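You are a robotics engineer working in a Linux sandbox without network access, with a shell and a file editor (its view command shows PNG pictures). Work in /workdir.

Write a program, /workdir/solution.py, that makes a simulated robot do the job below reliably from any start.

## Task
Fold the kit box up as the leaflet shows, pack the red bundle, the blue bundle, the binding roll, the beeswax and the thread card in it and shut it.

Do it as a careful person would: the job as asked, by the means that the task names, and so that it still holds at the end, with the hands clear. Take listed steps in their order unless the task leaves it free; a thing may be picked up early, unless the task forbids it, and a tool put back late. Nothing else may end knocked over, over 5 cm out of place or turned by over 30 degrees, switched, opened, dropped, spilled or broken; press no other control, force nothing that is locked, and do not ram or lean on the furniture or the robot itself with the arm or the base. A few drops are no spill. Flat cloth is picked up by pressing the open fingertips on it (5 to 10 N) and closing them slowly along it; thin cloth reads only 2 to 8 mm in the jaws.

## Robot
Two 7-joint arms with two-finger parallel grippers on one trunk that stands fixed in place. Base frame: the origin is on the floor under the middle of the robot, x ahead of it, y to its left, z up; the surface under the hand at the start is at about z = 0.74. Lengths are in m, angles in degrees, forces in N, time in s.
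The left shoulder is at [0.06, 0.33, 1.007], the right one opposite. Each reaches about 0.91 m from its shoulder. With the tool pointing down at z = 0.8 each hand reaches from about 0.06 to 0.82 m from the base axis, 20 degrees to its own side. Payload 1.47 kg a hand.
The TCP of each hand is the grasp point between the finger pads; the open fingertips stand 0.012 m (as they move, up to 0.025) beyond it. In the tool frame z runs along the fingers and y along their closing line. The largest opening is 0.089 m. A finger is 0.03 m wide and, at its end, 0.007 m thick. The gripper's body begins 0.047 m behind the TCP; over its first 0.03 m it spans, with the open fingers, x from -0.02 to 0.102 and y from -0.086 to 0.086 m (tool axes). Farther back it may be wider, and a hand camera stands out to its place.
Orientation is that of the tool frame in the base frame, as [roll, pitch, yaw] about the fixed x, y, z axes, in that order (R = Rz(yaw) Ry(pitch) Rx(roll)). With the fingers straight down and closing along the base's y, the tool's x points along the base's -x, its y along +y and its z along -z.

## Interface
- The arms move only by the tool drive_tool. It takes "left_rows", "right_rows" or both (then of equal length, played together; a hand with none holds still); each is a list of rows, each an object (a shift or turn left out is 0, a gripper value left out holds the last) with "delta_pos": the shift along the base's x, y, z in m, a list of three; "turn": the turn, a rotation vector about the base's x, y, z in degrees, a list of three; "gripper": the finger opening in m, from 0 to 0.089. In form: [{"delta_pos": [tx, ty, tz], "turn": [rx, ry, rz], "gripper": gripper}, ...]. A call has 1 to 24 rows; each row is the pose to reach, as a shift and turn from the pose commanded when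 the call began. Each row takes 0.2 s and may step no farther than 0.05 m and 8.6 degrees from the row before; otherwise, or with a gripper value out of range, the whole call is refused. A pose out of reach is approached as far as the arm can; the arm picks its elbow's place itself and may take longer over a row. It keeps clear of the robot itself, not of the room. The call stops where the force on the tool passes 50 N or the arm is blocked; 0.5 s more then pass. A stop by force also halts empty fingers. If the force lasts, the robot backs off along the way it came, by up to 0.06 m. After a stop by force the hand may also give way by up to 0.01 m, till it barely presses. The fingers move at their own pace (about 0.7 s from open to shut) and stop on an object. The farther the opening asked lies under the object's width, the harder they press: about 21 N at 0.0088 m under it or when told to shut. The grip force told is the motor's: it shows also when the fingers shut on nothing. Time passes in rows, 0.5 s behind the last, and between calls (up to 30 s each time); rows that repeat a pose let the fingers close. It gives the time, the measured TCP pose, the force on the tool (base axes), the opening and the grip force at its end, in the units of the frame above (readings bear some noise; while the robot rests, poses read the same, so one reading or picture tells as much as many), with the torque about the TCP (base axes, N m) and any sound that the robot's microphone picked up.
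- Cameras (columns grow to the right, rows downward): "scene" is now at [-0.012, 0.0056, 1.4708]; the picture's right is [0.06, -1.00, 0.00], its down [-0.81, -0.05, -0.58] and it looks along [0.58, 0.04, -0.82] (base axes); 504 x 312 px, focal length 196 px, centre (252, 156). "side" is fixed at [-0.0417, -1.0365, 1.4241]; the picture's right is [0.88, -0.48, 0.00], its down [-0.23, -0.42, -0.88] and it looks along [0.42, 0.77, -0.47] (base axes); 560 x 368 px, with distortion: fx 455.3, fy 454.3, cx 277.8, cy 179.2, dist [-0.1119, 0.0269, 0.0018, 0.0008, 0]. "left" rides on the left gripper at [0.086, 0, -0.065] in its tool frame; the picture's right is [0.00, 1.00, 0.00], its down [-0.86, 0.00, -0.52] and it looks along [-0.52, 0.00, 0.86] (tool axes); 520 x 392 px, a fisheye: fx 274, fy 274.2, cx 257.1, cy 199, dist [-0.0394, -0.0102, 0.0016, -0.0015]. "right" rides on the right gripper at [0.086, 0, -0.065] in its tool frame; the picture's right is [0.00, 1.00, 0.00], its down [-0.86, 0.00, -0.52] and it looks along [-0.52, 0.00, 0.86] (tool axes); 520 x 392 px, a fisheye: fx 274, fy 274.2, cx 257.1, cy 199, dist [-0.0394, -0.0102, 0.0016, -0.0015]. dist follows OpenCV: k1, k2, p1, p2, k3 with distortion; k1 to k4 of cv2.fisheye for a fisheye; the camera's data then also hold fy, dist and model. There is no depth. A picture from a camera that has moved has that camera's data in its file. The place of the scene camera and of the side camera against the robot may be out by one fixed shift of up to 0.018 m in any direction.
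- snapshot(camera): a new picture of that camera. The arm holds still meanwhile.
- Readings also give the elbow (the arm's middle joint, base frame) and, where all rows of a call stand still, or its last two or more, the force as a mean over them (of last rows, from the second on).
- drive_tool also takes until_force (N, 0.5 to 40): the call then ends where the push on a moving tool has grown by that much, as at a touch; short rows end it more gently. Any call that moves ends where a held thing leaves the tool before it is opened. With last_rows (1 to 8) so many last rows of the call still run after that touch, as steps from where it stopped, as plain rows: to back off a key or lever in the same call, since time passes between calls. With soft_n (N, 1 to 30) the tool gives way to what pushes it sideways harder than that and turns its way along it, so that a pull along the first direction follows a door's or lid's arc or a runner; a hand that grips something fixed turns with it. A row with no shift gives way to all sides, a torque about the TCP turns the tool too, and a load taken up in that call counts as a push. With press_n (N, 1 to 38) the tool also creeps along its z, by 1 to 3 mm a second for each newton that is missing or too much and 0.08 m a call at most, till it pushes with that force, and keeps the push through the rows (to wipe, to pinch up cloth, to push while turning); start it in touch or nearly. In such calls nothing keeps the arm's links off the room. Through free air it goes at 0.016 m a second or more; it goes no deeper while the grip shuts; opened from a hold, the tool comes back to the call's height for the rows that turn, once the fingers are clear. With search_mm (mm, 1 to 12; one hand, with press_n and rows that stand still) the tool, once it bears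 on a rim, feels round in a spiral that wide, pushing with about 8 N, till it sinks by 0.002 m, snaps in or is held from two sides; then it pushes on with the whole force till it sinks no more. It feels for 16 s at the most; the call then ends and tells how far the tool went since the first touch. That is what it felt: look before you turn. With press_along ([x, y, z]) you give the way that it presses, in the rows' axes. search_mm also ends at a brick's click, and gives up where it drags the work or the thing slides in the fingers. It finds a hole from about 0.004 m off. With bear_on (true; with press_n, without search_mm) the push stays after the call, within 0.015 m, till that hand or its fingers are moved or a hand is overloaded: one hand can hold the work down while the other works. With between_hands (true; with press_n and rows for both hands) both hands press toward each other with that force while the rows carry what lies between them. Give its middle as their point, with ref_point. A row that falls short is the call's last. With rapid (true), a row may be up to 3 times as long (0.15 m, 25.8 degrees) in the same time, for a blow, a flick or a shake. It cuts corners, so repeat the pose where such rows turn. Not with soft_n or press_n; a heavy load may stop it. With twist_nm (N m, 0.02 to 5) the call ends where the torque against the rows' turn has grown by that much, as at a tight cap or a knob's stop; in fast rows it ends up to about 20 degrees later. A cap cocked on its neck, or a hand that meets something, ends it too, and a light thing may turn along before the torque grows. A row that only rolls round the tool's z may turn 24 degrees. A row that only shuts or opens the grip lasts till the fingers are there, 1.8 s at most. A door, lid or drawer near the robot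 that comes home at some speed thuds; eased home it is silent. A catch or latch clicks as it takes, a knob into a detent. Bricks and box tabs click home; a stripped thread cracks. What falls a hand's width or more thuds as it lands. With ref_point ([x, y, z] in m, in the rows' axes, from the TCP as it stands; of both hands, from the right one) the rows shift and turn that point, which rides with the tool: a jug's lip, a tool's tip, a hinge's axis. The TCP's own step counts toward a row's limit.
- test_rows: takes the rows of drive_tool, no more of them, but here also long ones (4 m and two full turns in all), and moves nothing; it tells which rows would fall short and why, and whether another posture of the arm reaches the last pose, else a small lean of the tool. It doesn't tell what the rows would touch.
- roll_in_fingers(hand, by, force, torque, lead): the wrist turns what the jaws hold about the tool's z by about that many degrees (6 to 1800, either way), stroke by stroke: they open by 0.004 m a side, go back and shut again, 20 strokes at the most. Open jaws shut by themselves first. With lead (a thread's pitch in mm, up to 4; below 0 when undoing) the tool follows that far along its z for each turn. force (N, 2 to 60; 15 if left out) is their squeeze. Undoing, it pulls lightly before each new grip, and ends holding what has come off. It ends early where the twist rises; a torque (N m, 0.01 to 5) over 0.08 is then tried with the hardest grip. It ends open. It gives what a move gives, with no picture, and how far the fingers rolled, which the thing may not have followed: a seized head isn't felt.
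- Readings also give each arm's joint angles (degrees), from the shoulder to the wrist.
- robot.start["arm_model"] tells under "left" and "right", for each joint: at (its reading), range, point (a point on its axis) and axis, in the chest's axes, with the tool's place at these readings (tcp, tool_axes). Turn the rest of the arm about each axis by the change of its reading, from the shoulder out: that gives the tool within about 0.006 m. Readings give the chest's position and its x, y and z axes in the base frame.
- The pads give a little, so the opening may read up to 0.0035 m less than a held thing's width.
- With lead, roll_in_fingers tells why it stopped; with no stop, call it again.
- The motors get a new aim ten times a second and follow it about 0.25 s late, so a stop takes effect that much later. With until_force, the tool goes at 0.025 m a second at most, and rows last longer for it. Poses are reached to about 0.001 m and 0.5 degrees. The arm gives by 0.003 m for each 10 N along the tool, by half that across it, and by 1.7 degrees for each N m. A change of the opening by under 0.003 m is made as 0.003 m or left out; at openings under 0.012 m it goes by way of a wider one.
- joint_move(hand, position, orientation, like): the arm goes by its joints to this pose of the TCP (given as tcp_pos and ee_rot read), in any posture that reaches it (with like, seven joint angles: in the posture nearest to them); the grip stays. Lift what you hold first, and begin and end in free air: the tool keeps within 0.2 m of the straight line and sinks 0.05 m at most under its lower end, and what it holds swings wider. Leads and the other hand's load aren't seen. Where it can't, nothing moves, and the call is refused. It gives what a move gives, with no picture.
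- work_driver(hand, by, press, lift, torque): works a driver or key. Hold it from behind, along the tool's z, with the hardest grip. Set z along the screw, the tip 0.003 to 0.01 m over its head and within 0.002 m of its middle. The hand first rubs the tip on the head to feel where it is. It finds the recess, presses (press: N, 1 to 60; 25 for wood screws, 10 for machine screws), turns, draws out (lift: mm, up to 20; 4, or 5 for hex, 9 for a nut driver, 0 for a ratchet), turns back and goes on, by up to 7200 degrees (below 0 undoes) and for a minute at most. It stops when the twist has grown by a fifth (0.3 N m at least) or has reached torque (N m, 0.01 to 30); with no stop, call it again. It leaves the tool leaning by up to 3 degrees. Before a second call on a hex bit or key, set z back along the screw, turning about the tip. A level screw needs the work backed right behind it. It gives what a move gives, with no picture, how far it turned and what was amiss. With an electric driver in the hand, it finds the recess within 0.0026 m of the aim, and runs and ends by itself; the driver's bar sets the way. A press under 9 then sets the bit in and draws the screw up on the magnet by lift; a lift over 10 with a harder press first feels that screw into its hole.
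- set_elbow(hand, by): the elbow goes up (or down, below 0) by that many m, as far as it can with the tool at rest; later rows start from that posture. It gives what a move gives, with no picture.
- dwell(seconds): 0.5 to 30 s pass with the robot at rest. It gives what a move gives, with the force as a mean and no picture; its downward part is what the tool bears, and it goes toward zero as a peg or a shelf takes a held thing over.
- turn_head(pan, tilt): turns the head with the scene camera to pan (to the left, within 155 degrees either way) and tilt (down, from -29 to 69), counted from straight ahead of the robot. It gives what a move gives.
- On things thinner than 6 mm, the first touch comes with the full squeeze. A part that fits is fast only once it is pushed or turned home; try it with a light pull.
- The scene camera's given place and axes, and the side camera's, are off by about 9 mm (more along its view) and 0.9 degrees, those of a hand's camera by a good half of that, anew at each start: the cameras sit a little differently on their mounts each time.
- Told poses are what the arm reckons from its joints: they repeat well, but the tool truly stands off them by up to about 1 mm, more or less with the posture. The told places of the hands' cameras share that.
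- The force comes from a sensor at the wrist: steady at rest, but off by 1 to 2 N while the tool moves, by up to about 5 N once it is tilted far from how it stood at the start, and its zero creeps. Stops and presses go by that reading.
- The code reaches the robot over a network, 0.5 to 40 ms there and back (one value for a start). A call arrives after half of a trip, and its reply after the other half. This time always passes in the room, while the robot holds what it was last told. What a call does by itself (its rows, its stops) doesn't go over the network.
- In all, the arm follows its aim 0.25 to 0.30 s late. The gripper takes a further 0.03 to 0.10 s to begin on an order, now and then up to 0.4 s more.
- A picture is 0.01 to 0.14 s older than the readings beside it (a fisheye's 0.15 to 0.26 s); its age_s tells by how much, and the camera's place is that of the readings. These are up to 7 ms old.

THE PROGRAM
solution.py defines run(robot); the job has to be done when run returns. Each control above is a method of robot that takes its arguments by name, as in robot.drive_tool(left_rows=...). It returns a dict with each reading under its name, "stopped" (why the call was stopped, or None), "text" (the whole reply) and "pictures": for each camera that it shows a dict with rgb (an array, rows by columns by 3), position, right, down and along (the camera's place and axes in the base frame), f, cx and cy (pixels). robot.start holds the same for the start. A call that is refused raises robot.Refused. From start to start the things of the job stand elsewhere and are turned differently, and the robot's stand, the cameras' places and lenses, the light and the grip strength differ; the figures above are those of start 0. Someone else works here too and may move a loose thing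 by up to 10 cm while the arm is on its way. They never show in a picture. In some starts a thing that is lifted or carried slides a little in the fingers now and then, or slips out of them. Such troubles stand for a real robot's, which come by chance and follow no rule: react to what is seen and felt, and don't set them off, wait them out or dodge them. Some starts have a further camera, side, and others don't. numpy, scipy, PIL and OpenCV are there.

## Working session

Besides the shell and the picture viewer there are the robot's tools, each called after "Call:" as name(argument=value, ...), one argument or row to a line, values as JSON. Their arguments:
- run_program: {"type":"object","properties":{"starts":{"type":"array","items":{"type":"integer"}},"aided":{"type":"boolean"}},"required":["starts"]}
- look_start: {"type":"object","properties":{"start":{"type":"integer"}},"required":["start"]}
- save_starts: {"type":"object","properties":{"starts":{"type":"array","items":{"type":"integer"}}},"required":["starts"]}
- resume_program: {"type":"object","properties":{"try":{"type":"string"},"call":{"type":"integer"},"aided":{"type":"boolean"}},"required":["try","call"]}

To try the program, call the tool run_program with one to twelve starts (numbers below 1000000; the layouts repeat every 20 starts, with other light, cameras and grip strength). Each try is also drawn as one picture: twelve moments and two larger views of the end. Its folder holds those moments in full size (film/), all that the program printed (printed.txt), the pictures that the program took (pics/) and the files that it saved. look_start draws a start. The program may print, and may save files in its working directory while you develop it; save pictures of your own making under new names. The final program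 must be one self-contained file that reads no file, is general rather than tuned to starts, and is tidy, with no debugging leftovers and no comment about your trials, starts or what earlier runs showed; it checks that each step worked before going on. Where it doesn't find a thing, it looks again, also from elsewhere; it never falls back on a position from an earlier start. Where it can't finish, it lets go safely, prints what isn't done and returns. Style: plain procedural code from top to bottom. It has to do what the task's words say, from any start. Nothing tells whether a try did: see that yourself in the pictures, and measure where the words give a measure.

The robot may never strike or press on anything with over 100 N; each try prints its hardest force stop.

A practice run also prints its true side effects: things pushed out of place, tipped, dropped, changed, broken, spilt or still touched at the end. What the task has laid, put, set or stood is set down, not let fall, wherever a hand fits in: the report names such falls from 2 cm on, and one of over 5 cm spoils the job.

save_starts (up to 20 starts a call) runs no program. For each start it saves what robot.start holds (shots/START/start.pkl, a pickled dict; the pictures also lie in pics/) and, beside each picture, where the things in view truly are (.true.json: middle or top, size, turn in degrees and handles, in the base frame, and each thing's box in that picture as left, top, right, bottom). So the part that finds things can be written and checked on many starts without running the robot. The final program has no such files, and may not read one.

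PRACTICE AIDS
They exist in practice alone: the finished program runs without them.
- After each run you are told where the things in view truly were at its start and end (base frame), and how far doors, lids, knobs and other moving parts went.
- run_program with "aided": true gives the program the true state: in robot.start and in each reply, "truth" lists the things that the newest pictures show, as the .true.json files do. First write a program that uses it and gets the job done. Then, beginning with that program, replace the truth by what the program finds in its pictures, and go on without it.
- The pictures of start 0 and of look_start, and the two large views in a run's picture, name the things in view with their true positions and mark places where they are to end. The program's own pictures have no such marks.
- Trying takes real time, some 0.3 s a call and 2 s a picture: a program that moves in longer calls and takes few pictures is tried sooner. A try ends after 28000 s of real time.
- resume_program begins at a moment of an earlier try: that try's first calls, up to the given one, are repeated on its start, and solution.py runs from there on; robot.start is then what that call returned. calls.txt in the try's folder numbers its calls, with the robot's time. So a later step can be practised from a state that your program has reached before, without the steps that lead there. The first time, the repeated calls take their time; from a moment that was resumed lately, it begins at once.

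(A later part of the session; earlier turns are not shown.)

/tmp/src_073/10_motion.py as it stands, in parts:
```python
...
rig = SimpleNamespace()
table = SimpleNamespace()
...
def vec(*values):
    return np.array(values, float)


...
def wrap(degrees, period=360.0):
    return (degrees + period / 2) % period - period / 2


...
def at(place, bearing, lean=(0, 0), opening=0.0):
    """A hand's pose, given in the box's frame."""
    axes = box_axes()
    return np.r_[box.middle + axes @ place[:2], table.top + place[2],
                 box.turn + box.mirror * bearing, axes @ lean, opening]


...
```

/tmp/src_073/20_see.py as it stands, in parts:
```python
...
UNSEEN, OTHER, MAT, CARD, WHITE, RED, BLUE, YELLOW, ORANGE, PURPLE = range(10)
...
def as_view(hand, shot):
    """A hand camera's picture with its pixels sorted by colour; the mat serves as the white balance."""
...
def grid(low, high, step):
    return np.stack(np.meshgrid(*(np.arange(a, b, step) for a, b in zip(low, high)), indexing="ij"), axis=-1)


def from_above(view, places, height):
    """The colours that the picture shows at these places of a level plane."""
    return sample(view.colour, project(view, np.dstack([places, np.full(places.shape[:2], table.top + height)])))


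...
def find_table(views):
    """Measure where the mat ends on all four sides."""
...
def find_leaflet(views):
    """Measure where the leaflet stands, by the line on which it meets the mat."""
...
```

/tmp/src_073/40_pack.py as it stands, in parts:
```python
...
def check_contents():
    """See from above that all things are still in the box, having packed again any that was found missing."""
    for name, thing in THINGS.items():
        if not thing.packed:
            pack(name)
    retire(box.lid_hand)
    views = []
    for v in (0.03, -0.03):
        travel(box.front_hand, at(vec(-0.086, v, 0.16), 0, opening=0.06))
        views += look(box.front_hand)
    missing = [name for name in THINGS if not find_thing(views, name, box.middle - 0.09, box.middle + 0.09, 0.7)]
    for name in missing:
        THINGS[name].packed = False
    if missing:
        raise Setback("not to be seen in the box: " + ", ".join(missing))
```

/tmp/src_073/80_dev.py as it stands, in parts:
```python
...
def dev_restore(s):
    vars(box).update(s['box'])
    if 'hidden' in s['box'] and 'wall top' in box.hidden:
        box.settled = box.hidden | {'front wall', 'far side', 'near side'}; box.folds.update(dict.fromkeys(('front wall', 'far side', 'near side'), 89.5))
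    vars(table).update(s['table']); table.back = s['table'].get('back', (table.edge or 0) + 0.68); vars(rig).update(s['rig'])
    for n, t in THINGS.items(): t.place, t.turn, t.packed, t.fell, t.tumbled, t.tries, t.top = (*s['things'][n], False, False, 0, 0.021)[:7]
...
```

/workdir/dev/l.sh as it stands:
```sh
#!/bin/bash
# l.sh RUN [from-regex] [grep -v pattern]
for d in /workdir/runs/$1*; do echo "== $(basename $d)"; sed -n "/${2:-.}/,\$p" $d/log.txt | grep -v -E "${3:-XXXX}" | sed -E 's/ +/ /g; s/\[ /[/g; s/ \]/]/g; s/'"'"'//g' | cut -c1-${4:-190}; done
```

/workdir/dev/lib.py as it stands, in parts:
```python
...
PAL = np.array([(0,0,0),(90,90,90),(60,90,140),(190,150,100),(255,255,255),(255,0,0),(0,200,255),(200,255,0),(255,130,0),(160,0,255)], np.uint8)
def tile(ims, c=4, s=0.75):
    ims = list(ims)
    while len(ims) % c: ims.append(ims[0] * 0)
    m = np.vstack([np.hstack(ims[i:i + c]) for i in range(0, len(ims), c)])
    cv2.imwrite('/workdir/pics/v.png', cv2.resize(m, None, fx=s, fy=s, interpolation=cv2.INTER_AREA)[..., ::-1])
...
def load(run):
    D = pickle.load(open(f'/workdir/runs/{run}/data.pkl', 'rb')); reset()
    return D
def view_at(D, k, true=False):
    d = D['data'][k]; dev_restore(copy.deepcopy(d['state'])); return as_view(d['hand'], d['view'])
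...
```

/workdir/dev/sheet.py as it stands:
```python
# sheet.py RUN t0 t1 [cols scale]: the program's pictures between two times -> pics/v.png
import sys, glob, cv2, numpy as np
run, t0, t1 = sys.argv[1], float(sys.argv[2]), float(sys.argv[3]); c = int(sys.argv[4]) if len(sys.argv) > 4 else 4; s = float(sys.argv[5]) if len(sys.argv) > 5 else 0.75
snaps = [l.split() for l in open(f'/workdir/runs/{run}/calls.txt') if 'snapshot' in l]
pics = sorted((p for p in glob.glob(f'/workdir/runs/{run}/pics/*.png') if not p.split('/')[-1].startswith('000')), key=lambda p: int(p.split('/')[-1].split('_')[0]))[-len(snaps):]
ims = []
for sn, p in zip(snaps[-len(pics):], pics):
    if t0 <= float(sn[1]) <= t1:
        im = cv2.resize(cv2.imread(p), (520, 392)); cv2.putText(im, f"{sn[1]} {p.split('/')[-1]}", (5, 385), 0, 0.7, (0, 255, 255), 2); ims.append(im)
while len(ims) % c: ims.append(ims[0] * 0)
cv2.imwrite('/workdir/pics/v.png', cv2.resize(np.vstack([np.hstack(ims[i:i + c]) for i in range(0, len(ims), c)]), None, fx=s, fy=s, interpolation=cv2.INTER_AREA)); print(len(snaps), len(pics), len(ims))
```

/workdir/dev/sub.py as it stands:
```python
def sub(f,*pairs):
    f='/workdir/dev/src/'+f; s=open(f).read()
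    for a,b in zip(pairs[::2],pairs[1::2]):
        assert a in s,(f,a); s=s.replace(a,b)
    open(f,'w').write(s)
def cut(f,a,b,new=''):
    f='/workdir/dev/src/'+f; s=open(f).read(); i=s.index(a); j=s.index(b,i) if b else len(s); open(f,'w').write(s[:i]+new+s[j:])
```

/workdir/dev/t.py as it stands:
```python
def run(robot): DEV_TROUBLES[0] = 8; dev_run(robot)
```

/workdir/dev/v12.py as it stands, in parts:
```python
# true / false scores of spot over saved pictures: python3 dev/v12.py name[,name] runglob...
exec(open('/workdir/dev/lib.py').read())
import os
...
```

View /workdir/pics/v.png

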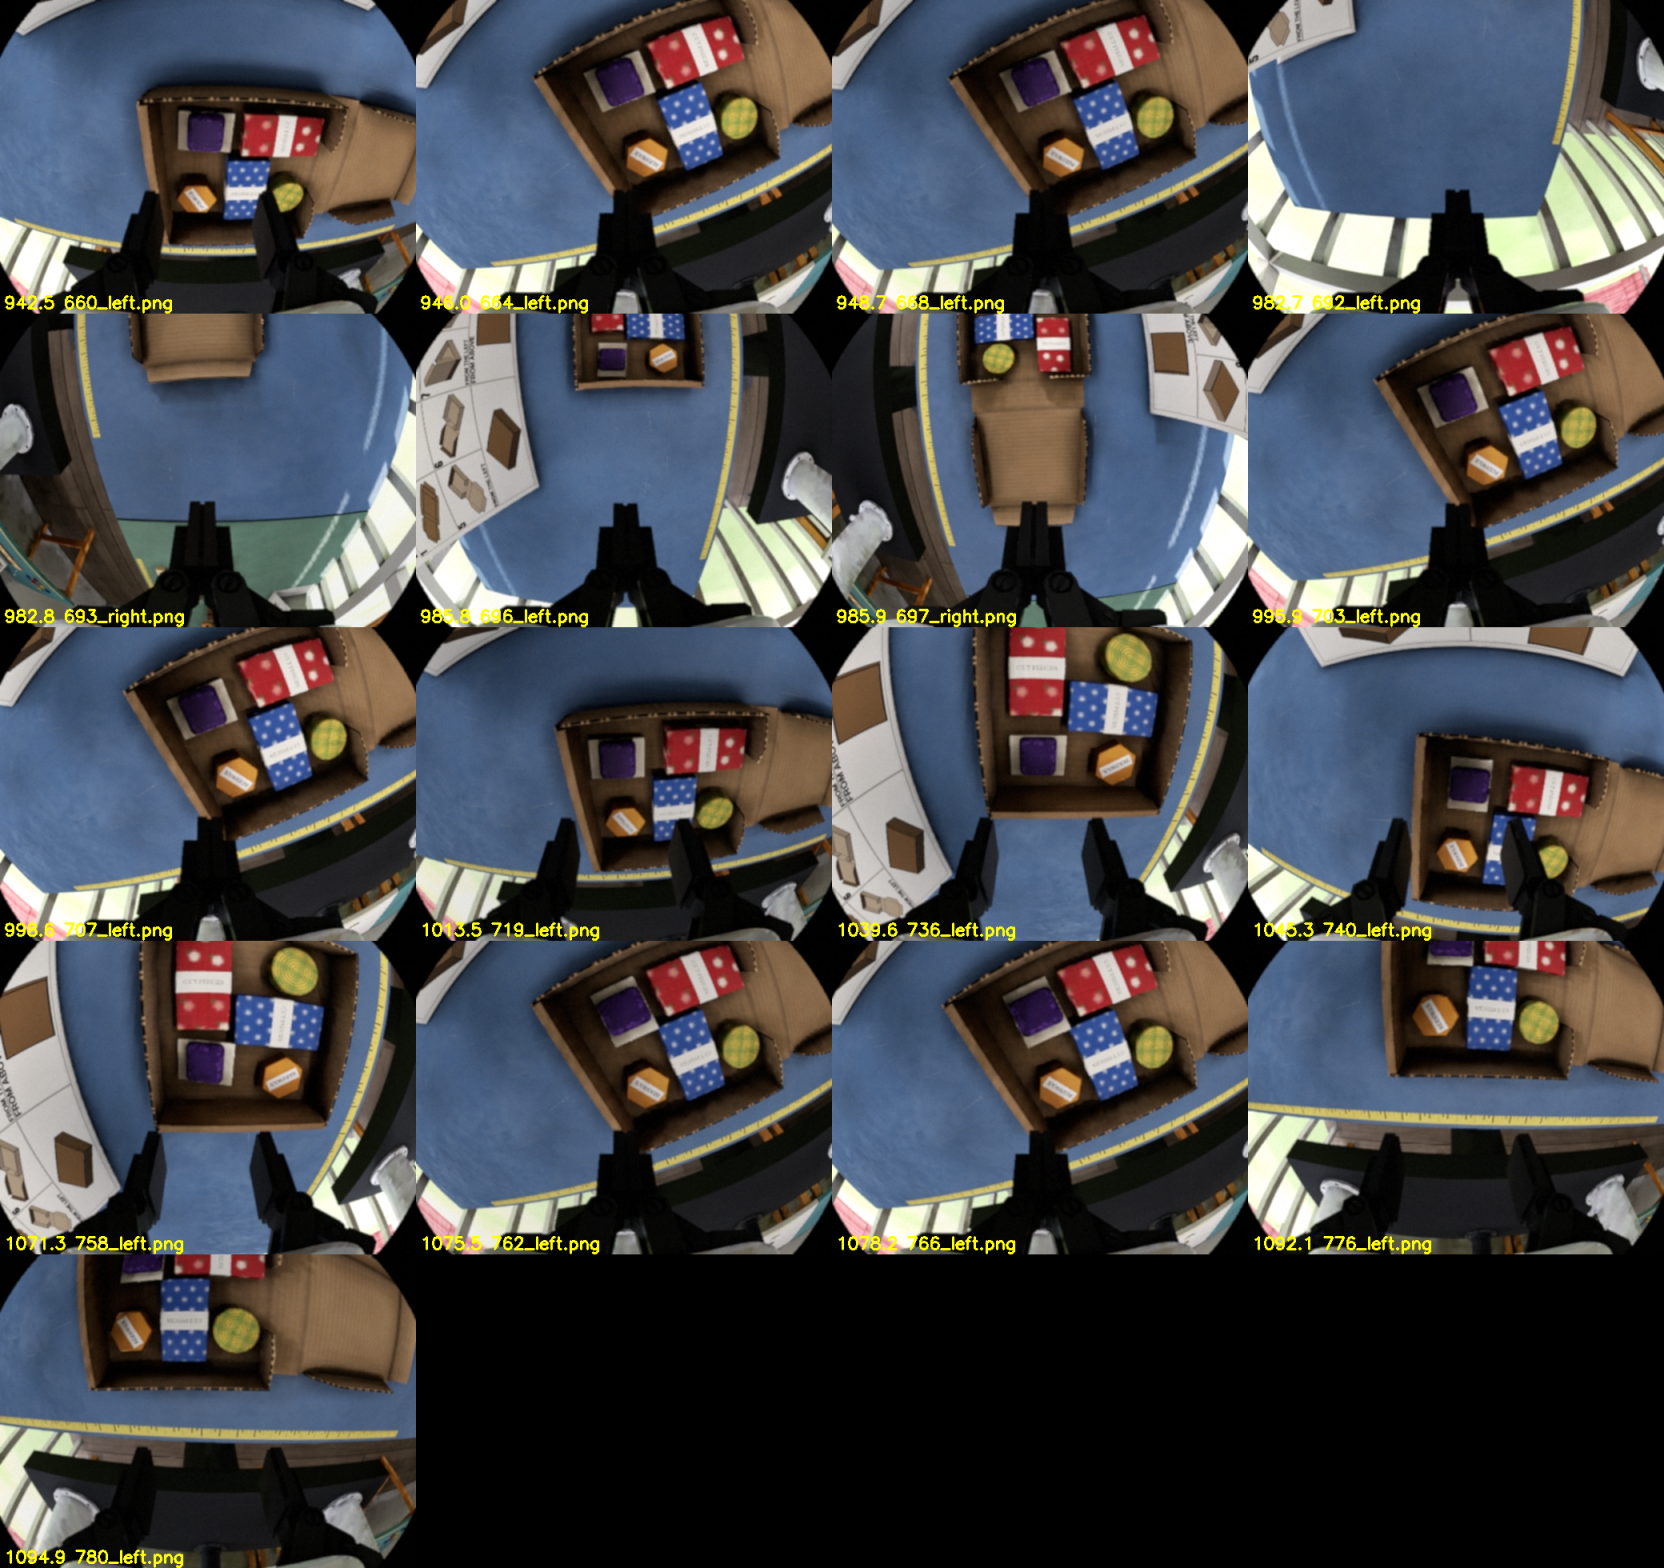

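```bash
cd /workdir && grep snapshot runs/073_start1008/calls.txt | awk '{printf "%s ", $2}' | tr ' ' '\n' | uniq | head -60 | tr '\n' ' '; python3 dev/sheet.py 073_start1008 35 135 4 0.7
```

```text
4.1 4.2 13.1 13.2 18.3 18.4 25.4 29.1 29.2 47.9 69.7 94.7 109.1 114.6 132.0 132.1 134.9 135.0 143.7 143.8 198.1 198.2 201.2 201.3 213.0 213.1 258.8 258.9 262.6 272.3 275.4 284.3 296.1 304.3 304.4 318.0 320.9 321.0 327.9 328.0 370.9 371.0 373.9 383.3 383.4 386.6 395.4 395.5 406.6 413.2 413.3 427.4 430.5 437.3 437.4 492.0 492.1 495.1 495.2 505.2 147 147 12
```

View /workdir/pics/v.png

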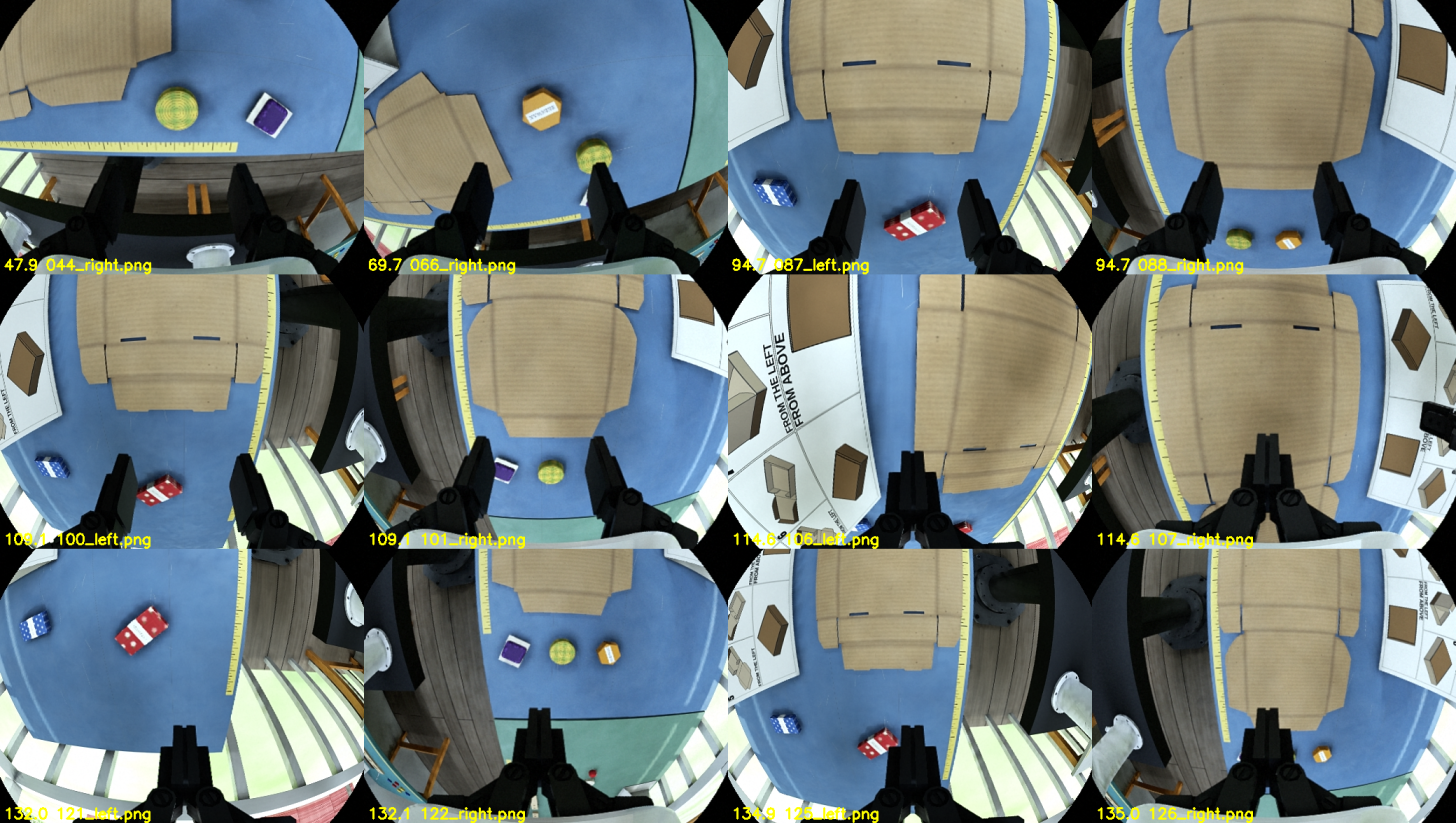

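```bash
cd /workdir && python3 - <<'E'
exec(open('dev/sub.py').read())
sub('40_pack.py','at(vec(-0.086, v, 0.16), 0, opening=0.06)','at(vec(-0.01, v, 0.16), 0, opening=0.06)')
E
echo 'def run(robot): DEV_TROUBLES[0] = 8; dev_run(robot, 0, 2)' > dev/t.py; dev/build.sh
```

```text
(no output)
```

Call:
run_program(
  starts=[1008,1004],
  aided=true,
)

```text
start 1008: the program ran to its end; ended at 405 s after 282 calls; force stops 0; side effects: none; picture: runs/074_start1008/film.png
truly, at the start (base frame, m): kit box middle [0.589, 0.131, 0.741], turned -180.0 degrees; red bundle middle [0.573, 0.458, 0.749], turned -143.0 degrees; kit box inside top [0.589, 0.129, 0.743], turned -180.0 degrees; blue bundle middle [0.826, 0.417, 0.749], turned 6.0 degrees; binding roll middle [0.455, -0.244, 0.75], turned -176.0 degrees; beeswax middle [0.623, -0.311, 0.749], turned 102.0 degrees; thread card middle [0.447, -0.364, 0.748], turned -27.0 degrees; kit box right front ear middle [0.472, 0.252, 0.741], turned to -0.0 degrees (shut 90.0, open 0.0); kit box right side middle [0.473, 0.13, 0.741], turned to 0.0 degrees (shut 90.0, open 0.0); kit box front wall middle [0.588, 0.252, 0.741], turned to -0.0 degrees (shut 90.0, open 0.0); kit box wall top middle [0.588, 0.279, 0.741], turned to -0.0 degrees (shut 90.0, open 0.0); kit box inner wall middle [0.587, 0.306, 0.741], turned to 0.0 degrees (shut 90.0, open 0.0); kit box right lid wing middle [0.485, -0.109, 0.741], turned to 0.0 degrees (shut 90.0, open 0.0); kit box right back ear middle [0.474, 0.01, 0.741], turned to 0.0 degrees (shut 90.0, open 0.0); kit box left front ear middle [0.703, 0.254, 0.741], turned to -0.0 degrees (shut 90.0, open 0.0); kit box left side middle [0.704, 0.132, 0.741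], turned to 0.0 degrees (shut 90.0, open 0.0)
truly, at the end (base frame, m): kit box middle [0.552, 0.087, 0.742], turned -179.0 degrees; red bundle middle [0.573, 0.458, 0.749], turned -143.0 degrees; kit box inside top [0.552, 0.085, 0.743], turned -179.0 degrees; blue bundle middle [0.826, 0.417, 0.749], turned 6.0 degrees; binding roll middle [0.539, -0.363, 0.75], turned 180.0 degrees; beeswax middle [0.632, -0.363, 0.749], turned 116.0 degrees; thread card middle [0.447, -0.364, 0.748], turned -27.0 degrees; kit box left side middle [0.646, 0.088, 0.765], turned to 83.1 degrees (shut 90.0, open 0.0); kit box lid flap middle [0.557, -0.26, 0.742], turned to 0.0 degrees (shut 90.0, open 0.0); kit box left back ear middle [0.65, -0.032, 0.765], turned to -3.5 degrees (shut 90.0, open 0.0); kit box left front ear middle [0.646, 0.211, 0.765], turned to -3.6 degrees (shut 90.0, open 0.0); kit box lid middle [0.555, -0.149, 0.741], turned to 0.0 degrees (shut 90.0, open 0.0); kit box right side middle [0.458, 0.086, 0.766], turned to 85.0 degrees (shut 90.0, open 0.0); kit box left lid wing middle [0.661, -0.151, 0.742], turned to 0.1 degrees (shut 90.0, open 0.0); kit box back wall middle [0.553, -0.034, 0.741], turned to -0.0 degrees (shut 90.0, open 0.0); kit box front wall middle [0.55, 0.208, 0.742], turned to 0.0 degrees (shut 90.0, open 0.0)
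truly, parts that move: kit box right front ear turns from 90 (shut) to 0 (open) degrees: -0 at the start, -22.6 to -0 on the way, -9 at the end; kit box right side turns from 90 (shut) to 0 (open) degrees: 0 at the start, 0 to 144.2 on the way, 85 at the end; kit box front wall turns from 90 (shut) to 0 (open) degrees: -0 at the start, -0 to 0.1 on the way, 0 at the end; kit box wall top turns from 90 (shut) to 0 (open) degrees: -0 at the start, -0.1 to -0 on the way, -0.1 at the end; kit box inner wall turns from 90 (shut) to 0 (open) degrees: 0 at the start, 0 to 0.1 on the way, 0.1 at the end; kit box right lid wing turns from 90 (shut) to 0 (open) degrees: 0 at the start, 0 to 0.1 on the way, 0 at the end; kit box right back ear turns from 90 (shut) to 0 (open) degrees: 0 at the start, -22.6 to 0.1 on the way, -9 at the end; kit box left front ear turns from 90 (shut) to 0 (open) degrees: -0 at the start, -16 to -0 on the way, -3.6 at the end

start 1004: the program ran to its end; ended at 357 s after 249 calls; force stops 0; side effects: none; picture: runs/074_start1004/film.png
truly, at the start (base frame, m): kit box middle [0.366, 0.139, 0.741], turned 167.0 degrees; red bundle middle [0.416, 0.407, 0.749], turned 90.0 degrees; kit box inside top [0.365, 0.137, 0.743], turned 167.0 degrees; blue bundle middle [0.382, 0.614, 0.749], turned -32.0 degrees; binding roll middle [0.591, -0.325, 0.75], turned 148.0 degrees; beeswax middle [0.458, -0.312, 0.749], turned 80.0 degrees; thread card middle [0.604, -0.142, 0.748], turned 168.0 degrees; kit box left lid wing middle [0.413, -0.119, 0.741], turned to 0.0 degrees (shut 90.0, open 0.0); kit box left back ear middle [0.45, -0.005, 0.741], turned to 0.0 degrees (shut 90.0, open 0.0); kit box lid middle [0.311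, -0.091, 0.741], turned to 0.0 degrees (shut 90.0, open 0.0); kit box back wall middle [0.338, 0.022, 0.741], turned to -0.0 degrees (shut 90.0, open 0.0); kit box lid flap middle [0.285, -0.199, 0.741], turned to 0.0 degrees (shut 90.0, open 0.0); kit box left side middle [0.478, 0.112, 0.741], turned to 0.0 degrees (shut 90.0, open 0.0); kit box right lid wing middle [0.207, -0.069, 0.741], turned to 0.0 degrees (shut 90.0, open 0.0); kit box right back ear middle [0.226, 0.049, 0.741], turned to 0.0 degrees (shut 90.0, open 0.0); kit box inner wall middle [0.406, 0.309, 0.741], turned to 0.0 degrees (shut 90.0, open 0.0)
truly, at the end (base frame, m): kit box middle [0.476, 0.087, 0.741], turned -177.0 degrees; red bundle middle [0.416, 0.407, 0.749], turned 90.0 degrees; kit box inside top [0.476, 0.086, 0.743], turned -177.0 degrees; blue bundle middle [0.382, 0.614, 0.749], turned -32.0 degrees; binding roll middle [0.587, -0.364, 0.75], turned 144.0 degrees; beeswax middle [0.459, -0.363, 0.749], turned 55.0 degrees; thread card middle [0.698, -0.281, 0.748], turned 95.0 degrees; kit box left side middle [0.571, 0.092, 0.765], turned to 81.9 degrees (shut 90.0, open 0.0); kit box lid flap middle [0.493, -0.259, 0.742], turned to 0.0 degrees (shut 90.0, open 0.0); kit box left back ear middle [0.577, -0.028, 0.765], turned to -0.7 degrees (shut 90.0, open 0.0); kit box left front ear middle [0.565, 0.214, 0.765], turned to -0.7 degrees (shut 90.0, open 0.0); kit box lid middle [0.488, -0.149, 0.742], turned to -0.0 degrees (shut 90.0, open 0.0); kit box right side middle [0.382, 0.083, 0.766], turned to 84.6 degrees (shut 90.0, open 0.0); kit box left lid wing middle [0.593, -0.147, 0.742], turned to 0.0 degrees (shut 90.0, open 0.0); kit box front wall middle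 [0.47, 0.208, 0.742], turned to 0.0 degrees (shut 90.0, open 0.0); kit box back wall middle [0.482, -0.033, 0.742], turned to 0.0 degrees (shut 90.0, open 0.0)
truly, parts that move: kit box left lid wing turns from 90 (shut) to 0 (open) degrees: 0 at the start, 0 to 0 on the way, 0 at the end; kit box left back ear turns from 90 (shut) to 0 (open) degrees: 0 at the start, -9.7 to 0.1 on the way, -0.7 at the end; kit box lid turns from 90 (shut) to 0 (open) degrees: 0 at the start, 0 to 0 on the way, -0 at the end; kit box back wall turns from 90 (shut) to 0 (open) degrees: -0 at the start, -0 to -0 on the way, 0 at the end; kit box lid flap turns from 90 (shut) to 0 (open) degrees: 0 at the start, 0 to 0 on the way, 0 at the end; kit box left side turns from 90 (shut) to 0 (open) degrees: 0 at the start, 0 to 139.2 on the way, 81.9 at the end; kit box right lid wing turns from 90 (shut) to 0 (open) degrees: 0 at the start, 0 to 0 on the way, 0 at the end; kit box right back ear turns from 90 (shut) to 0 (open) degrees: 0 at the start, -20.7 to 0.1 on the way, -7.9 at the end
```

```bash
cd /workdir && dev/l.sh 074 . 'spot|gripped|set t' 170
```

```text
== 074_start1004
0 finding the blank t=0.0 real=0
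 fit#9 1060/0 0.49px at [0.364 0.138] -13.1 err [-1.9 -0.7] -0.1 
1 the far side t=36.7 real=56
 fit#14 179/0 0.50px at [0.365 0.139] -13.1 err [-0.8 -0.1] -0.1 
 !! 136.9 stopped in row 8 (left hand): the held thing left the tool; the commanded pose is now the measured o []
 !! 139.6 stopped in row 2 (left hand): the held thing left the tool; the commanded pose is now the measured o []
 fit#16 267/0 0.52px at [0.458 0.077] -0.8 err [-0. -0.7] 0.2 
 fit#18 238/0 0.53px at [0.458 0.078] -0.8 err [-0.1 -0.1] 0.2 
 !! 156.6 stopped in row 2 (left hand): the held thing left the tool; the commanded pose is now the measured o []
 fit#20 262/0 0.51px at [0.471 0.085] -0.2 err [-1. -0.8] -0.2 
 fit#22 220/2 0.69px at [0.471 0.085] -0.2 err [-1.1 -1.2] -0.2 
 preload t=181.4 l [147.6 -4.3 0.1] F [7.4 -0.5 4.8] 0.0 
 preload t=182.6 l [145.1 -3.4 0.3] F [15.4 -1.6 1.3] 0.0 
 lifted t=184.8 l [139.1 -2.2 18.3] F [16.9 -0.1 -1.3] 0.0 
 pried t=187.1 l [114.9 -2.6 43.8] F [9.1 2.1 4.4] 0.0 
 overfolded t=204.9 l [66. -4.5 25.2] F [3.9 1.6 6.5] 0.0 
 true {far front ear: -9.7, far back ear: -9.7, far side: 139.2} BOX [-1. 4.]
 fit#26 702/0 0.50px at [0.468 0.084] 0.7 err [-0.3 -1.3] -0.3 fs=85(82) ffe=0(-1) fbe=-1(-1) {far front ear: -0.7, far back ear: -0.7, far side: 82.1}
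2 the near side t=220.5 real=354
 fit#28 186/0 1.00px at [0.468 0.086] 0.5 err [-0.4 0.9] -0.5 
 preload t=245.3 r [-143.9 5.4 0.2] F [-4.2 -0.9 6.4] 0.0 
 preload t=246.4 r [-142.7 5.5 0.1] F [-12.4 -3.1 9.9] 0.0 
 preload t=247.6 r [-140.3 5.2 0.4] F [-12.4 -0.6 2.9] 0.0 
 preload t=248.7 r [-139. 5.2 0.2] F [-14.8 -1.2 3.6] 0.0 
 lifted t=250.9 r [-118.8 4. 22.8] F [0.1 -0.1 0.2] 0.0 
the near side: the finger slipped off the near side
 at [<lambda>:1606, fold_side:1211, fold_up:1200, pry_up:1167] 250.9
 !! 258.1 stopped in row 3 (left hand): the held thing left the tool; the commanded pose is now the measured o []
 !! LEAFLET 273.2 [0.705, 0.242, 0.873] [0.721, 0.245, 0.873]
 fit#32 377/1 0.46px at [0.472 0.085] 1.8 err [-1.1 -1.] -0.2 fs=83(82) ffe=-1(-1) fbe=-2(-1) ns=-3(0) 
 fit#36 684/1 0.54px at [0.472 0.084] 1.9 err [-0.6 -1.6] -0.1 fs=85(82) ffe=0(-1) fbe=-1(-1) 
 fit#38 183/0 1.00px at [0.473 0.087] 1.7 err [-0.3 0.7] -0.3 
 preload t=313.2 r [-143.6 6. 0.4] F [-3.9 -0.2 5.6] 0.0 
 preload t=314.4 r [-142.5 5.8 0.4] F [-12.6 -2.4 9.6] 0.0 
 preload t=315.5 r [-140.3 5.8 0.3] F [-13.3 -0.4 3.] 0.0 
 preload t=316.7 r [-138.1 6. 0.4] F [-14.4 -0.8 3.6] 0.0 
 preload t=317.8 r [-137.7 6. 0.4] F [-16.7 -1.5 4.8] 0.0 
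 lifted t=320.0 r [-137.3 4.7 19.9] F [-16.1 -1. 0.6] 0.0 
 pried t=322.3 r [-104.8 4.5 45.4] F [-0.1 0.1 -0.1] 0.0 
 overfolded t=339.5 r [-60.6 5.2 25.1] F [-4.1 -3.8 9.] 0.0 
 true {near front ear: -20.7, near side: 143.5, near back ear: -20.7} 
 fit#42 698/9 0.52px at [0.476 0.086] 3.0 err [-0.1 -1.5] -0.0 fs=84(82) ffe=0(-1) fbe=-1(-1) ns=85(85) nfe=-9(-8) nbe=-9(-8) {near front ear: -7.9, near side: 84.6, near
end 356.9 real=582
== 074_start1008
0 finding the blank t=0.0 real=0
 elbow 7.4 left [64. -17. -69.] -> [-12. -5. -2.] [-0.5 -0.1 -0.1] 
 elbow 10.2 right [63. -13. -54.] -> [4. -8. 0.] [0.4 -0.2 -0.5] 
 fit#9 1529/0 0.26px at [0.588 0.131] 0.9 err [-1.1 -0.3] 0.9 
1 the far side t=36.2 real=54
 fit#13 246/0 0.49px at [0.589 0.13] 1.0 err [-0.3 -0.6] 1.0 
 !! 105.3 stopped in row 2 (left hand): the held thing left the tool; the commanded pose is now the measured o []
 fit#15 271/0 0.26px at [0.54 0.078] -0.0 err [-1.1 -0.7] 1.0 
 fit#17 228/16 1.05px at [0.542 0.078] -0.1 err [0.5 -1.2] 0.9 
 preload t=130.8 l [147.9 -4.3 -0.] F [5.3 -0.4 6.7] 0.0 
 preload t=131.9 l [146.9 -4.4 -0.] F [14. -2.1 3.2] 0.0 
 preload t=133.1 l [146.4 -4. -0.] F [16.9 -2.5 1.9] 0.0 
 lifted t=135.2 l [139.3 -2. 17.7] F [15.1 -0.8 0.] 0.0 
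 pried t=137.6 l [115.6 -2.6 43.5] F [7.5 0.8 5.2] 0.0 
 overfolded t=155.5 l [61.7 -2.9 19.1] F [0.2 -0.3 -0.1] 0.0 
 true {far side: 32.2} BOX [-1. 5.]
 fit#21 684/0 0.50px at [0.535 0.077] 1.2 err [-2.5 -0.6] 0.2 fs=32(32) 
 fit#23 232/2 0.49px at [0.54 0.077] 1.0 err [1.5 -0.8] 0.0 
 overfolded t=206.9 l [65.1 -4. 26.1] F [4. 1.6 7.4] 0.0 
 true {far front ear: -16.0, far back ear: -15.9, far side: 141.8} BOX [3. 4.]
 fit#27 662/4 0.50px at [0.535 0.077] 1.5 err [-2.5 -0.3] 0.5 fs=84(84) ffe=-5(-4) fbe=-5(-4) {far front ear: -3.6, far back ear: -3.5, far side: 83.7}
2 the near side t=224.0 real=352
 fit#29 193/0 0.98px at [0.535 0.077] 1.4 err [-1.6 0.1] 0.4 
 preload t=248.4 r [-142.1 5.5 1.1] F [-3.3 -0.3 5.7] 0.0 
 preload t=249.6 r [-139.6 5.4 1.3] F [-11.1 -3.2 9.6] 0.0 
 preload t=250.7 r [-137.6 5.6 1.1] F [-12.8 -1.8 3.9] 0.0 
 preload t=251.8 r [-136.6 5.7 1.2] F [-15.5 -1.7 4.6] 0.0 
 lifted t=254.0 r [-111.7 3.5 24.3] F [-0.2 0. -0.1] 0.0 
the near side: the finger slipped off the near side
 at [<lambda>:1606, fold_side:1211, fold_up:1200, pry_up:1167] 254.0
 !! 261.0 stopped in row 3 (left hand): the held thing left the tool; the commanded pose is now the measured o []
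 fit#33 376/0 0.49px at [0.538 0.078] 2.0 err [-0.5 -0.6] -0.0 fs=84(84) ffe=-4(-4) fbe=-4(-4) ns=3(0) 
 fit#37 667/3 0.48px at [0.536 0.078] 2.3 err [-2.5 -0.8] 0.3 fs=83(83) ffe=-5(-4) fbe=-4(-4) 
 fit#39 248/0 0.50px at [0.538 0.079] 2.2 err [-0.7 -0.4] 0.2 
 !! 309.9 stopped in row 2 (left hand): the held thing left the tool; the commanded pose is now the measured o []
 fit#41 272/0 0.25px at [0.549 0.085] 0.0 err [-0.5 -0.7] 0.0 fs=83(83) ffe=-4(-4) fbe=-3(-4) 
 fit#43 185/33 0.65px at [0.548 0.086] 0.2 err [-1.7 -0.2] 0.2 
the near side: the box does not lie as expected
 at [<lambda>:1606, fold_side:1211, fold_up:1197, hold:1119, locate:1028] 321.4
 fit#47 374/0 0.50px at [0.55 0.085] -0.2 err [-0. -0.6] -0.2 fs=85(83) ffe=-4(-4) fbe=-5(-4) 
 fit#49 172/1 0.73px at [0.549 0.086] -0.1 err [-0.6 -0.4] -0.1 
 preload t=361.5 r [-142.4 5.9 1.] F [-3.6 -0.4 5.6] 0.0 
 preload t=362.7 r [-141.1 5.8 1.2] F [-12.5 -2.5 9.6] 0.0 
 preload t=363.8 r [-139.1 5.5 1.3] F [-12.4 -0.3 3.5] 0.0 
 preload t=365.0 r [-137.1 5.2 1.3] F [-14.1 -1.6 4.6] 0.0 
 preload t=366.1 r [-135.1 5.2 1.2] F [-13.7 -1. 2.9] 0.0 
 preload t=367.3 r [-134.8 5.2 1.2] F [-15.9 -3.2 4.6] 0.0 
 lifted t=369.4 r [-137.6 4.8 21.5] F [-16. -2.2 1.4] 0.0 
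 pried t=371.8 r [-109.5 5.2 47.2] F [-6. -0.6 5.] 0.0 
 overfolded t=388.9 r [-61.6 4.3 25.] F [-6.2 -3.6 7.2] 0.0 
 true {near front ear: -22.6, near back ear: -22.6, near side: 144.2} 
 fit#53 695/9 0.49px at [0.55 0.086] 1.3 err [-2.3 -0.9] 0.3 fs=84(83) ffe=-4(-4) fbe=-4(-4) ns=85(85) nfe=-10(-9) nbe=-10(-9) {near front ear: -9.0, near back ear: -9.0,
end 405.3 real=635
```

```bash
cd /workdir && cat dev/leaf.py; python3 - <<'E'
import pickle, numpy as np
np.set_printoptions(precision=3, suppress=True, linewidth=220)
D=pickle.load(open('/workdir/runs/074_start1004/data.pkl','rb'))
for k,d in enumerate(D['data']):
    for t in d['truth'] or []:
        if t['name']=='kit box leaflet': print(k,d['time'],d['hand'],t['centre'],t['yaw'],t.get('tilt'))
print(D['marks'][-1]['state']['table'])
for j in D['joints']:
    if 250<j[0]<280: print(j[0], 'L', np.round(j[2][:7]), j[2][7:10], j[2][10:], 'R', j[3][10:])
E
```

```text
import pickle, numpy as np, glob, sys
for pat in sys.argv[1:]:
  for r in sorted(glob.glob(f'/workdir/runs/{pat}*')):
    try: D=pickle.load(open(r+'/data.pkl','rb'))
    except Exception: continue
    out=[];last=None;tl=0
    for i,d in enumerate(D['data']):
        t={x['name']:x for x in d['truth'] or []}.get('kit box leaflet')
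        if t:
            v=np.r_[t['centre'],t['yaw']/1000]; tl=d['time']
            if last is None or abs(v-last).max()>0.0015: out.append((i,d['time'],t['centre'],t['yaw'],t.get('tilt')))
            last=v
    print(r.split('/')[-1], 'seen till',tl, 'STILL' if len(out)==1 else out[:6])
0 10.3 left [0.705, 0.242, 0.873] -83.0 0
1 10.3 right [0.705, 0.242, 0.873] -83.0 0
2 13.3 left [0.705, 0.242, 0.873] -83.0 0
3 13.3 right [0.705, 0.242, 0.873] -83.0 0
21 165.5 left [0.705, 0.242, 0.873] -83.0 0
22 165.5 right [0.705, 0.242, 0.873] -83.0 0
29 273.2 left [0.721, 0.245, 0.873] -80.0 0
30 273.2 right [0.721, 0.245, 0.873] -80.0 0
31 276.1 left [0.721, 0.245, 0.873] -80.0 0
32 276.1 right [0.721, 0.245, 0.873] -80.0 0
{'top': np.float64(0.7397965097978063), 'edge': np.float64(0.2520000000000001), 'leaflet': namespace(place=array([ 1.014, -0.24 ]), turn=0.0), 'back': np.float64(0.9200000000000007), 'right': np.float64(-0.5479999999999996), 'left': np.float64(0.8200000000000016)}
250.9 L [ 16.  28.   4. 115.  24.  46. -88.] [0.235 0.277 1.242] [0.508 0.106 0.769] R [0.355 0.089 0.787]
256.9 L [ 16.  28.   5. 115.  24.  46. -88.] [0.236 0.276 1.241] [0.506 0.105 0.766] R [0.355 0.089 0.787]
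258.1 L [ 15.  18.   4. 115.  22.  57. -84.] [0.195 0.289 1.269] [0.497 0.107 0.846] R [0.355 0.089 0.787]
259.0 L [ 15.  16.   4. 112.  21.  60. -82.] [0.184 0.293 1.275] [0.508 0.106 0.884] R [0.355 0.089 0.787]
260.4 L [ 15.  16.   4. 112.  21.  60. -82.] [0.184 0.293 1.275] [0.508 0.106 0.884] R [0.355 0.089 0.788]
261.9 L [ 15.  16.   4. 112.  21.  60. -82.] [0.184 0.293 1.275] [0.508 0.106 0.884] R [0.354 0.089 0.885]
262.9 L [ 15.  13.   4. 110.  20.  64. -81.] [0.173 0.296 1.28 ] [0.508 0.106 0.913] R [0.355 0.089 0.885]
265.4 L [  -2.   -5.  -11.  113.   -4.   71. -102.] [0.086 0.341 1.303] [0.5   0.45  1.024] R [0.355 0.089 0.885]
266.1 L [  -2.   -5.  -11.  113.   -4.   71. -102.] [0.086 0.341 1.303] [0.5   0.449 1.024] R [0.355 0.089 0.885]
267.2 L [  -2.   -5.  -11.  113.   -4.   71. -102.] [0.085 0.341 1.303] [0.5   0.449 1.024] R [0.355 0.089 0.915]
270.6 L [  -2.   -5.  -11.  113.   -4.   71. -102.] [0.085 0.341 1.303] [0.5   0.449 1.024] R [ 0.5   -0.31   1.024]
271.3 L [  -2.   -5.  -11.  113.   -4.   71. -102.] [0.085 0.341 1.303] [0.5   0.449 1.024] R [ 0.5   -0.309  1.024]
272.1 L [  -2.   -5.  -11.  113.   -4.   71. -102.] [0.085 0.341 1.303] [0.5   0.449 1.024] R [ 0.5   -0.309  1.024]
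275.0 L [  8.  -7.  -1. 115.   8.  71. -85.] [0.078 0.328 1.304] [0.5   0.243 1.024] R [ 0.5   -0.103  1.024]
```

```bash
cd /workdir && python3 - <<'E'
exec(open('dev/lib.py').read())
D=load('074_start1004')
vs=[view_at(D,k) for k in range(4)]
dev_restore(D['marks'][1]['state'])
vs=[as_view(D['data'][k]['hand'],D['data'][k]['view']) for k in range(4)]
places = grid((table.edge + 0.2, -0.6), (table.edge + 0.9, 0.7), 0.005)
seen = np.array([from_above(view, places, 0) for view in vs])
ratings = np.where((seen == MAT).any(axis=0), -1, (seen == WHITE).any(axis=0)).astype(np.float32)
im=cv2.resize(((ratings[::-1,::-1]+1)*127).astype(np.uint8),(520,392),interpolation=0)[...,None].repeat(3,2)
tile([v.shot['rgb'] for v in vs]+[PAL[v.colour] for v in vs]+[im],4,0.75)
print(rig.balance)
E
```

```text
{'left': (array([-0.0458,  0.0709]), np.float32(124.44634)), 'right': (array([-0.0509,  0.0967]), np.float32(127.20183))}
```

View /workdir/pics/v.png

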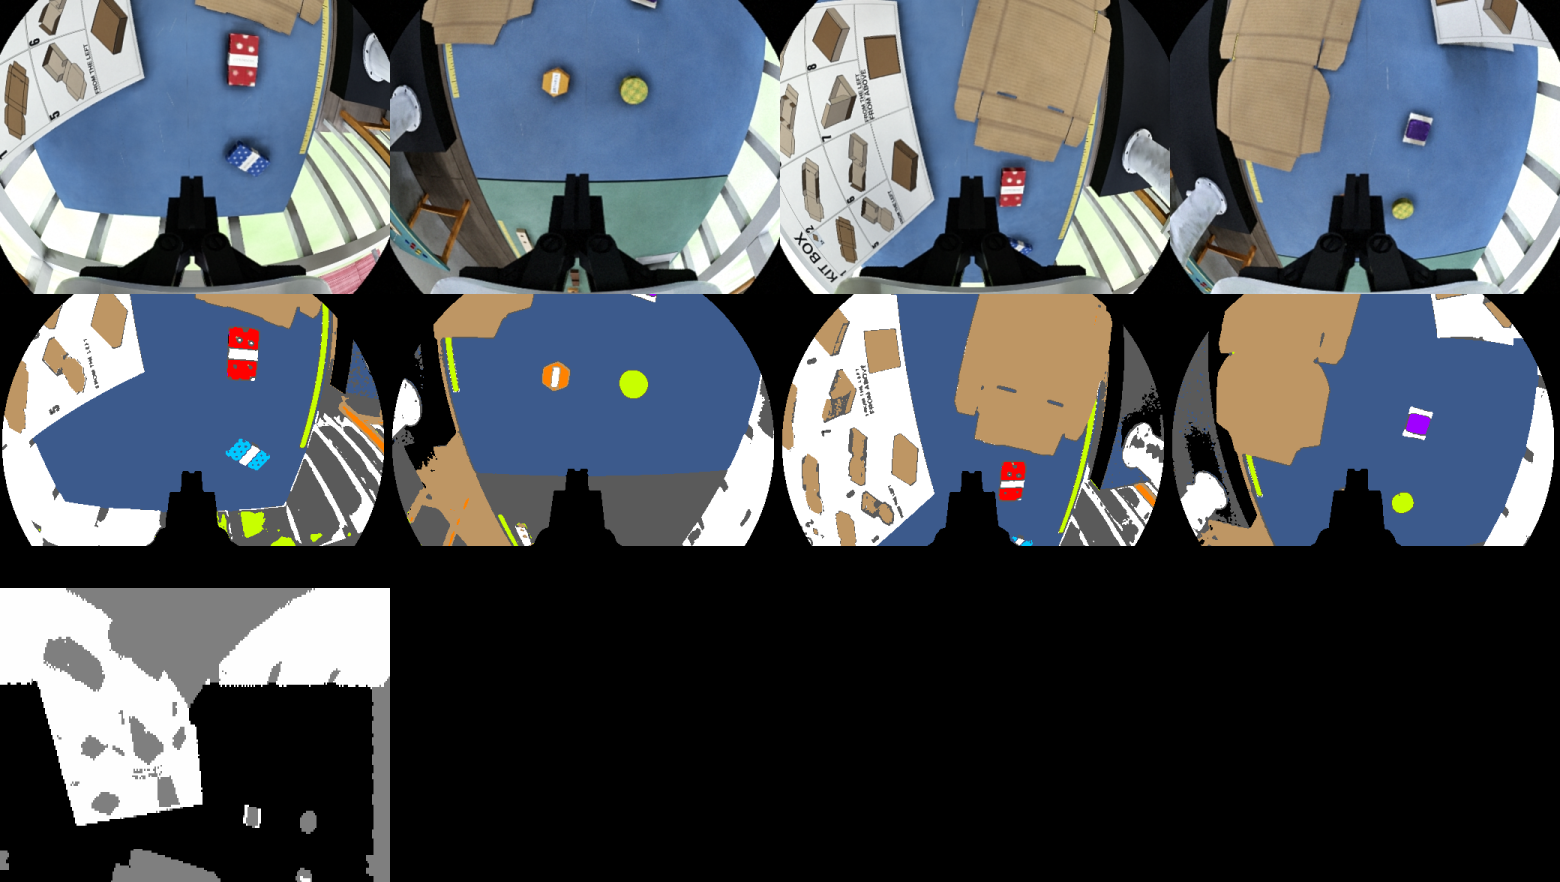

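```bash
cd /workdir && python3 - <<'E'
exec(open('dev/sub.py').read())
sub('20_see.py','grid((table.edge + 0.2, -0.6), (table.edge + 0.9, 0.7), 0.005)','grid((table.edge + 0.2, table.right), (table.back - 0.03, table.left), 0.005)')
exec(open('dev/lib.py').read())
_bm=best_match; SC=[]
def best_match(*a):
    r=_bm(*a); SC.append(r[0]); return r
out=[]
for d in sorted(glob.glob('runs/0[4-7]*')):
    try: D=load(d[5:])
    except Exception: continue
    if len(D['marks'])<2 or D['marks'][0]['k']!=0 or len(D['data'])<10: continue
    T=[t for x in D['data'][:4] for t in x['truth'] or [] if t['name']=='kit box leaflet']
    try: dev_restore(copy.deepcopy(D['marks'][1]['state']))
    except Exception as e: continue
    if not T or getattr(table,'leaflet',None) is None: print(d,'none'); continue
    old=table.leaflet.place-T[0]['centre'][:2]
    vs=[as_view(x['hand'],x['view']) for x in D['data'][:4]]
    find_table(vs); table.leaflet=None; find_leaflet(vs)
    new=table.leaflet.place-T[0]['centre'][:2] if table.leaflet else np.ones(2)
    out.append((d[5:],np.round(old*1000),np.round(new*1000),round(wrap(table.leaflet.turn-T[0]['yaw'],90)),round(SC[-1],2),round(table.back-table.edge,3),round(table.left-table.right,3), round(table.back-T[0]['centre'][0],2)))
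print(len(out))
for o in out:
    if abs(o[1]).max()>9 or abs(o[2]).max()>9 or abs(o[3])>2: print(*o)
A=np.array([o[4:] for o in out]); print(A.min(0),A.max(0))
E
```

```text
runs/040_start40 none
runs/040_start41 none
runs/040_start42 none
runs/041_start40 none
runs/041_start41 none
runs/041_start42 none
runs/041_start49 none
runs/045_start41 none
runs/045_start42 none
runs/045_start49 none
runs/046_start60 none
runs/046_start61 none
runs/046_start62 none
runs/046_start65 none
runs/046_start68 none
runs/046_start72 none
runs/046_start74 none
runs/053_start80 none
runs/053_start81 none
runs/053_start83 none
runs/053_start86 none
runs/053_start87 none
runs/053_start90 none
runs/053_start91 none
runs/053_start93 none
runs/053_start94 none
runs/053_start95 none
runs/066_start200 none
runs/066_start201 none
runs/066_start202 none
runs/066_start205 none
runs/066_start208 none
runs/066_start209 none
runs/066_start212 none
runs/066_start214 none
runs/066_start217 none
runs/066_start218 none
runs/066_start219 none
runs/070_start303 none
runs/070_start305 none
runs/070_start306 none
runs/070_start307 none
runs/070_start310 none
runs/070_start311 none
runs/070_start312 none
runs/070_start313 none
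runs/070_start315 none
runs/070_start317 none
runs/074_start1008 none
10
074_start1004 [ 309. -482.] [-2.  3.] 1 0.82 0.668 1.368 0.22
[0.77  0.668 1.364 0.2  ] [0.88  0.696 1.376 0.25 ]
```

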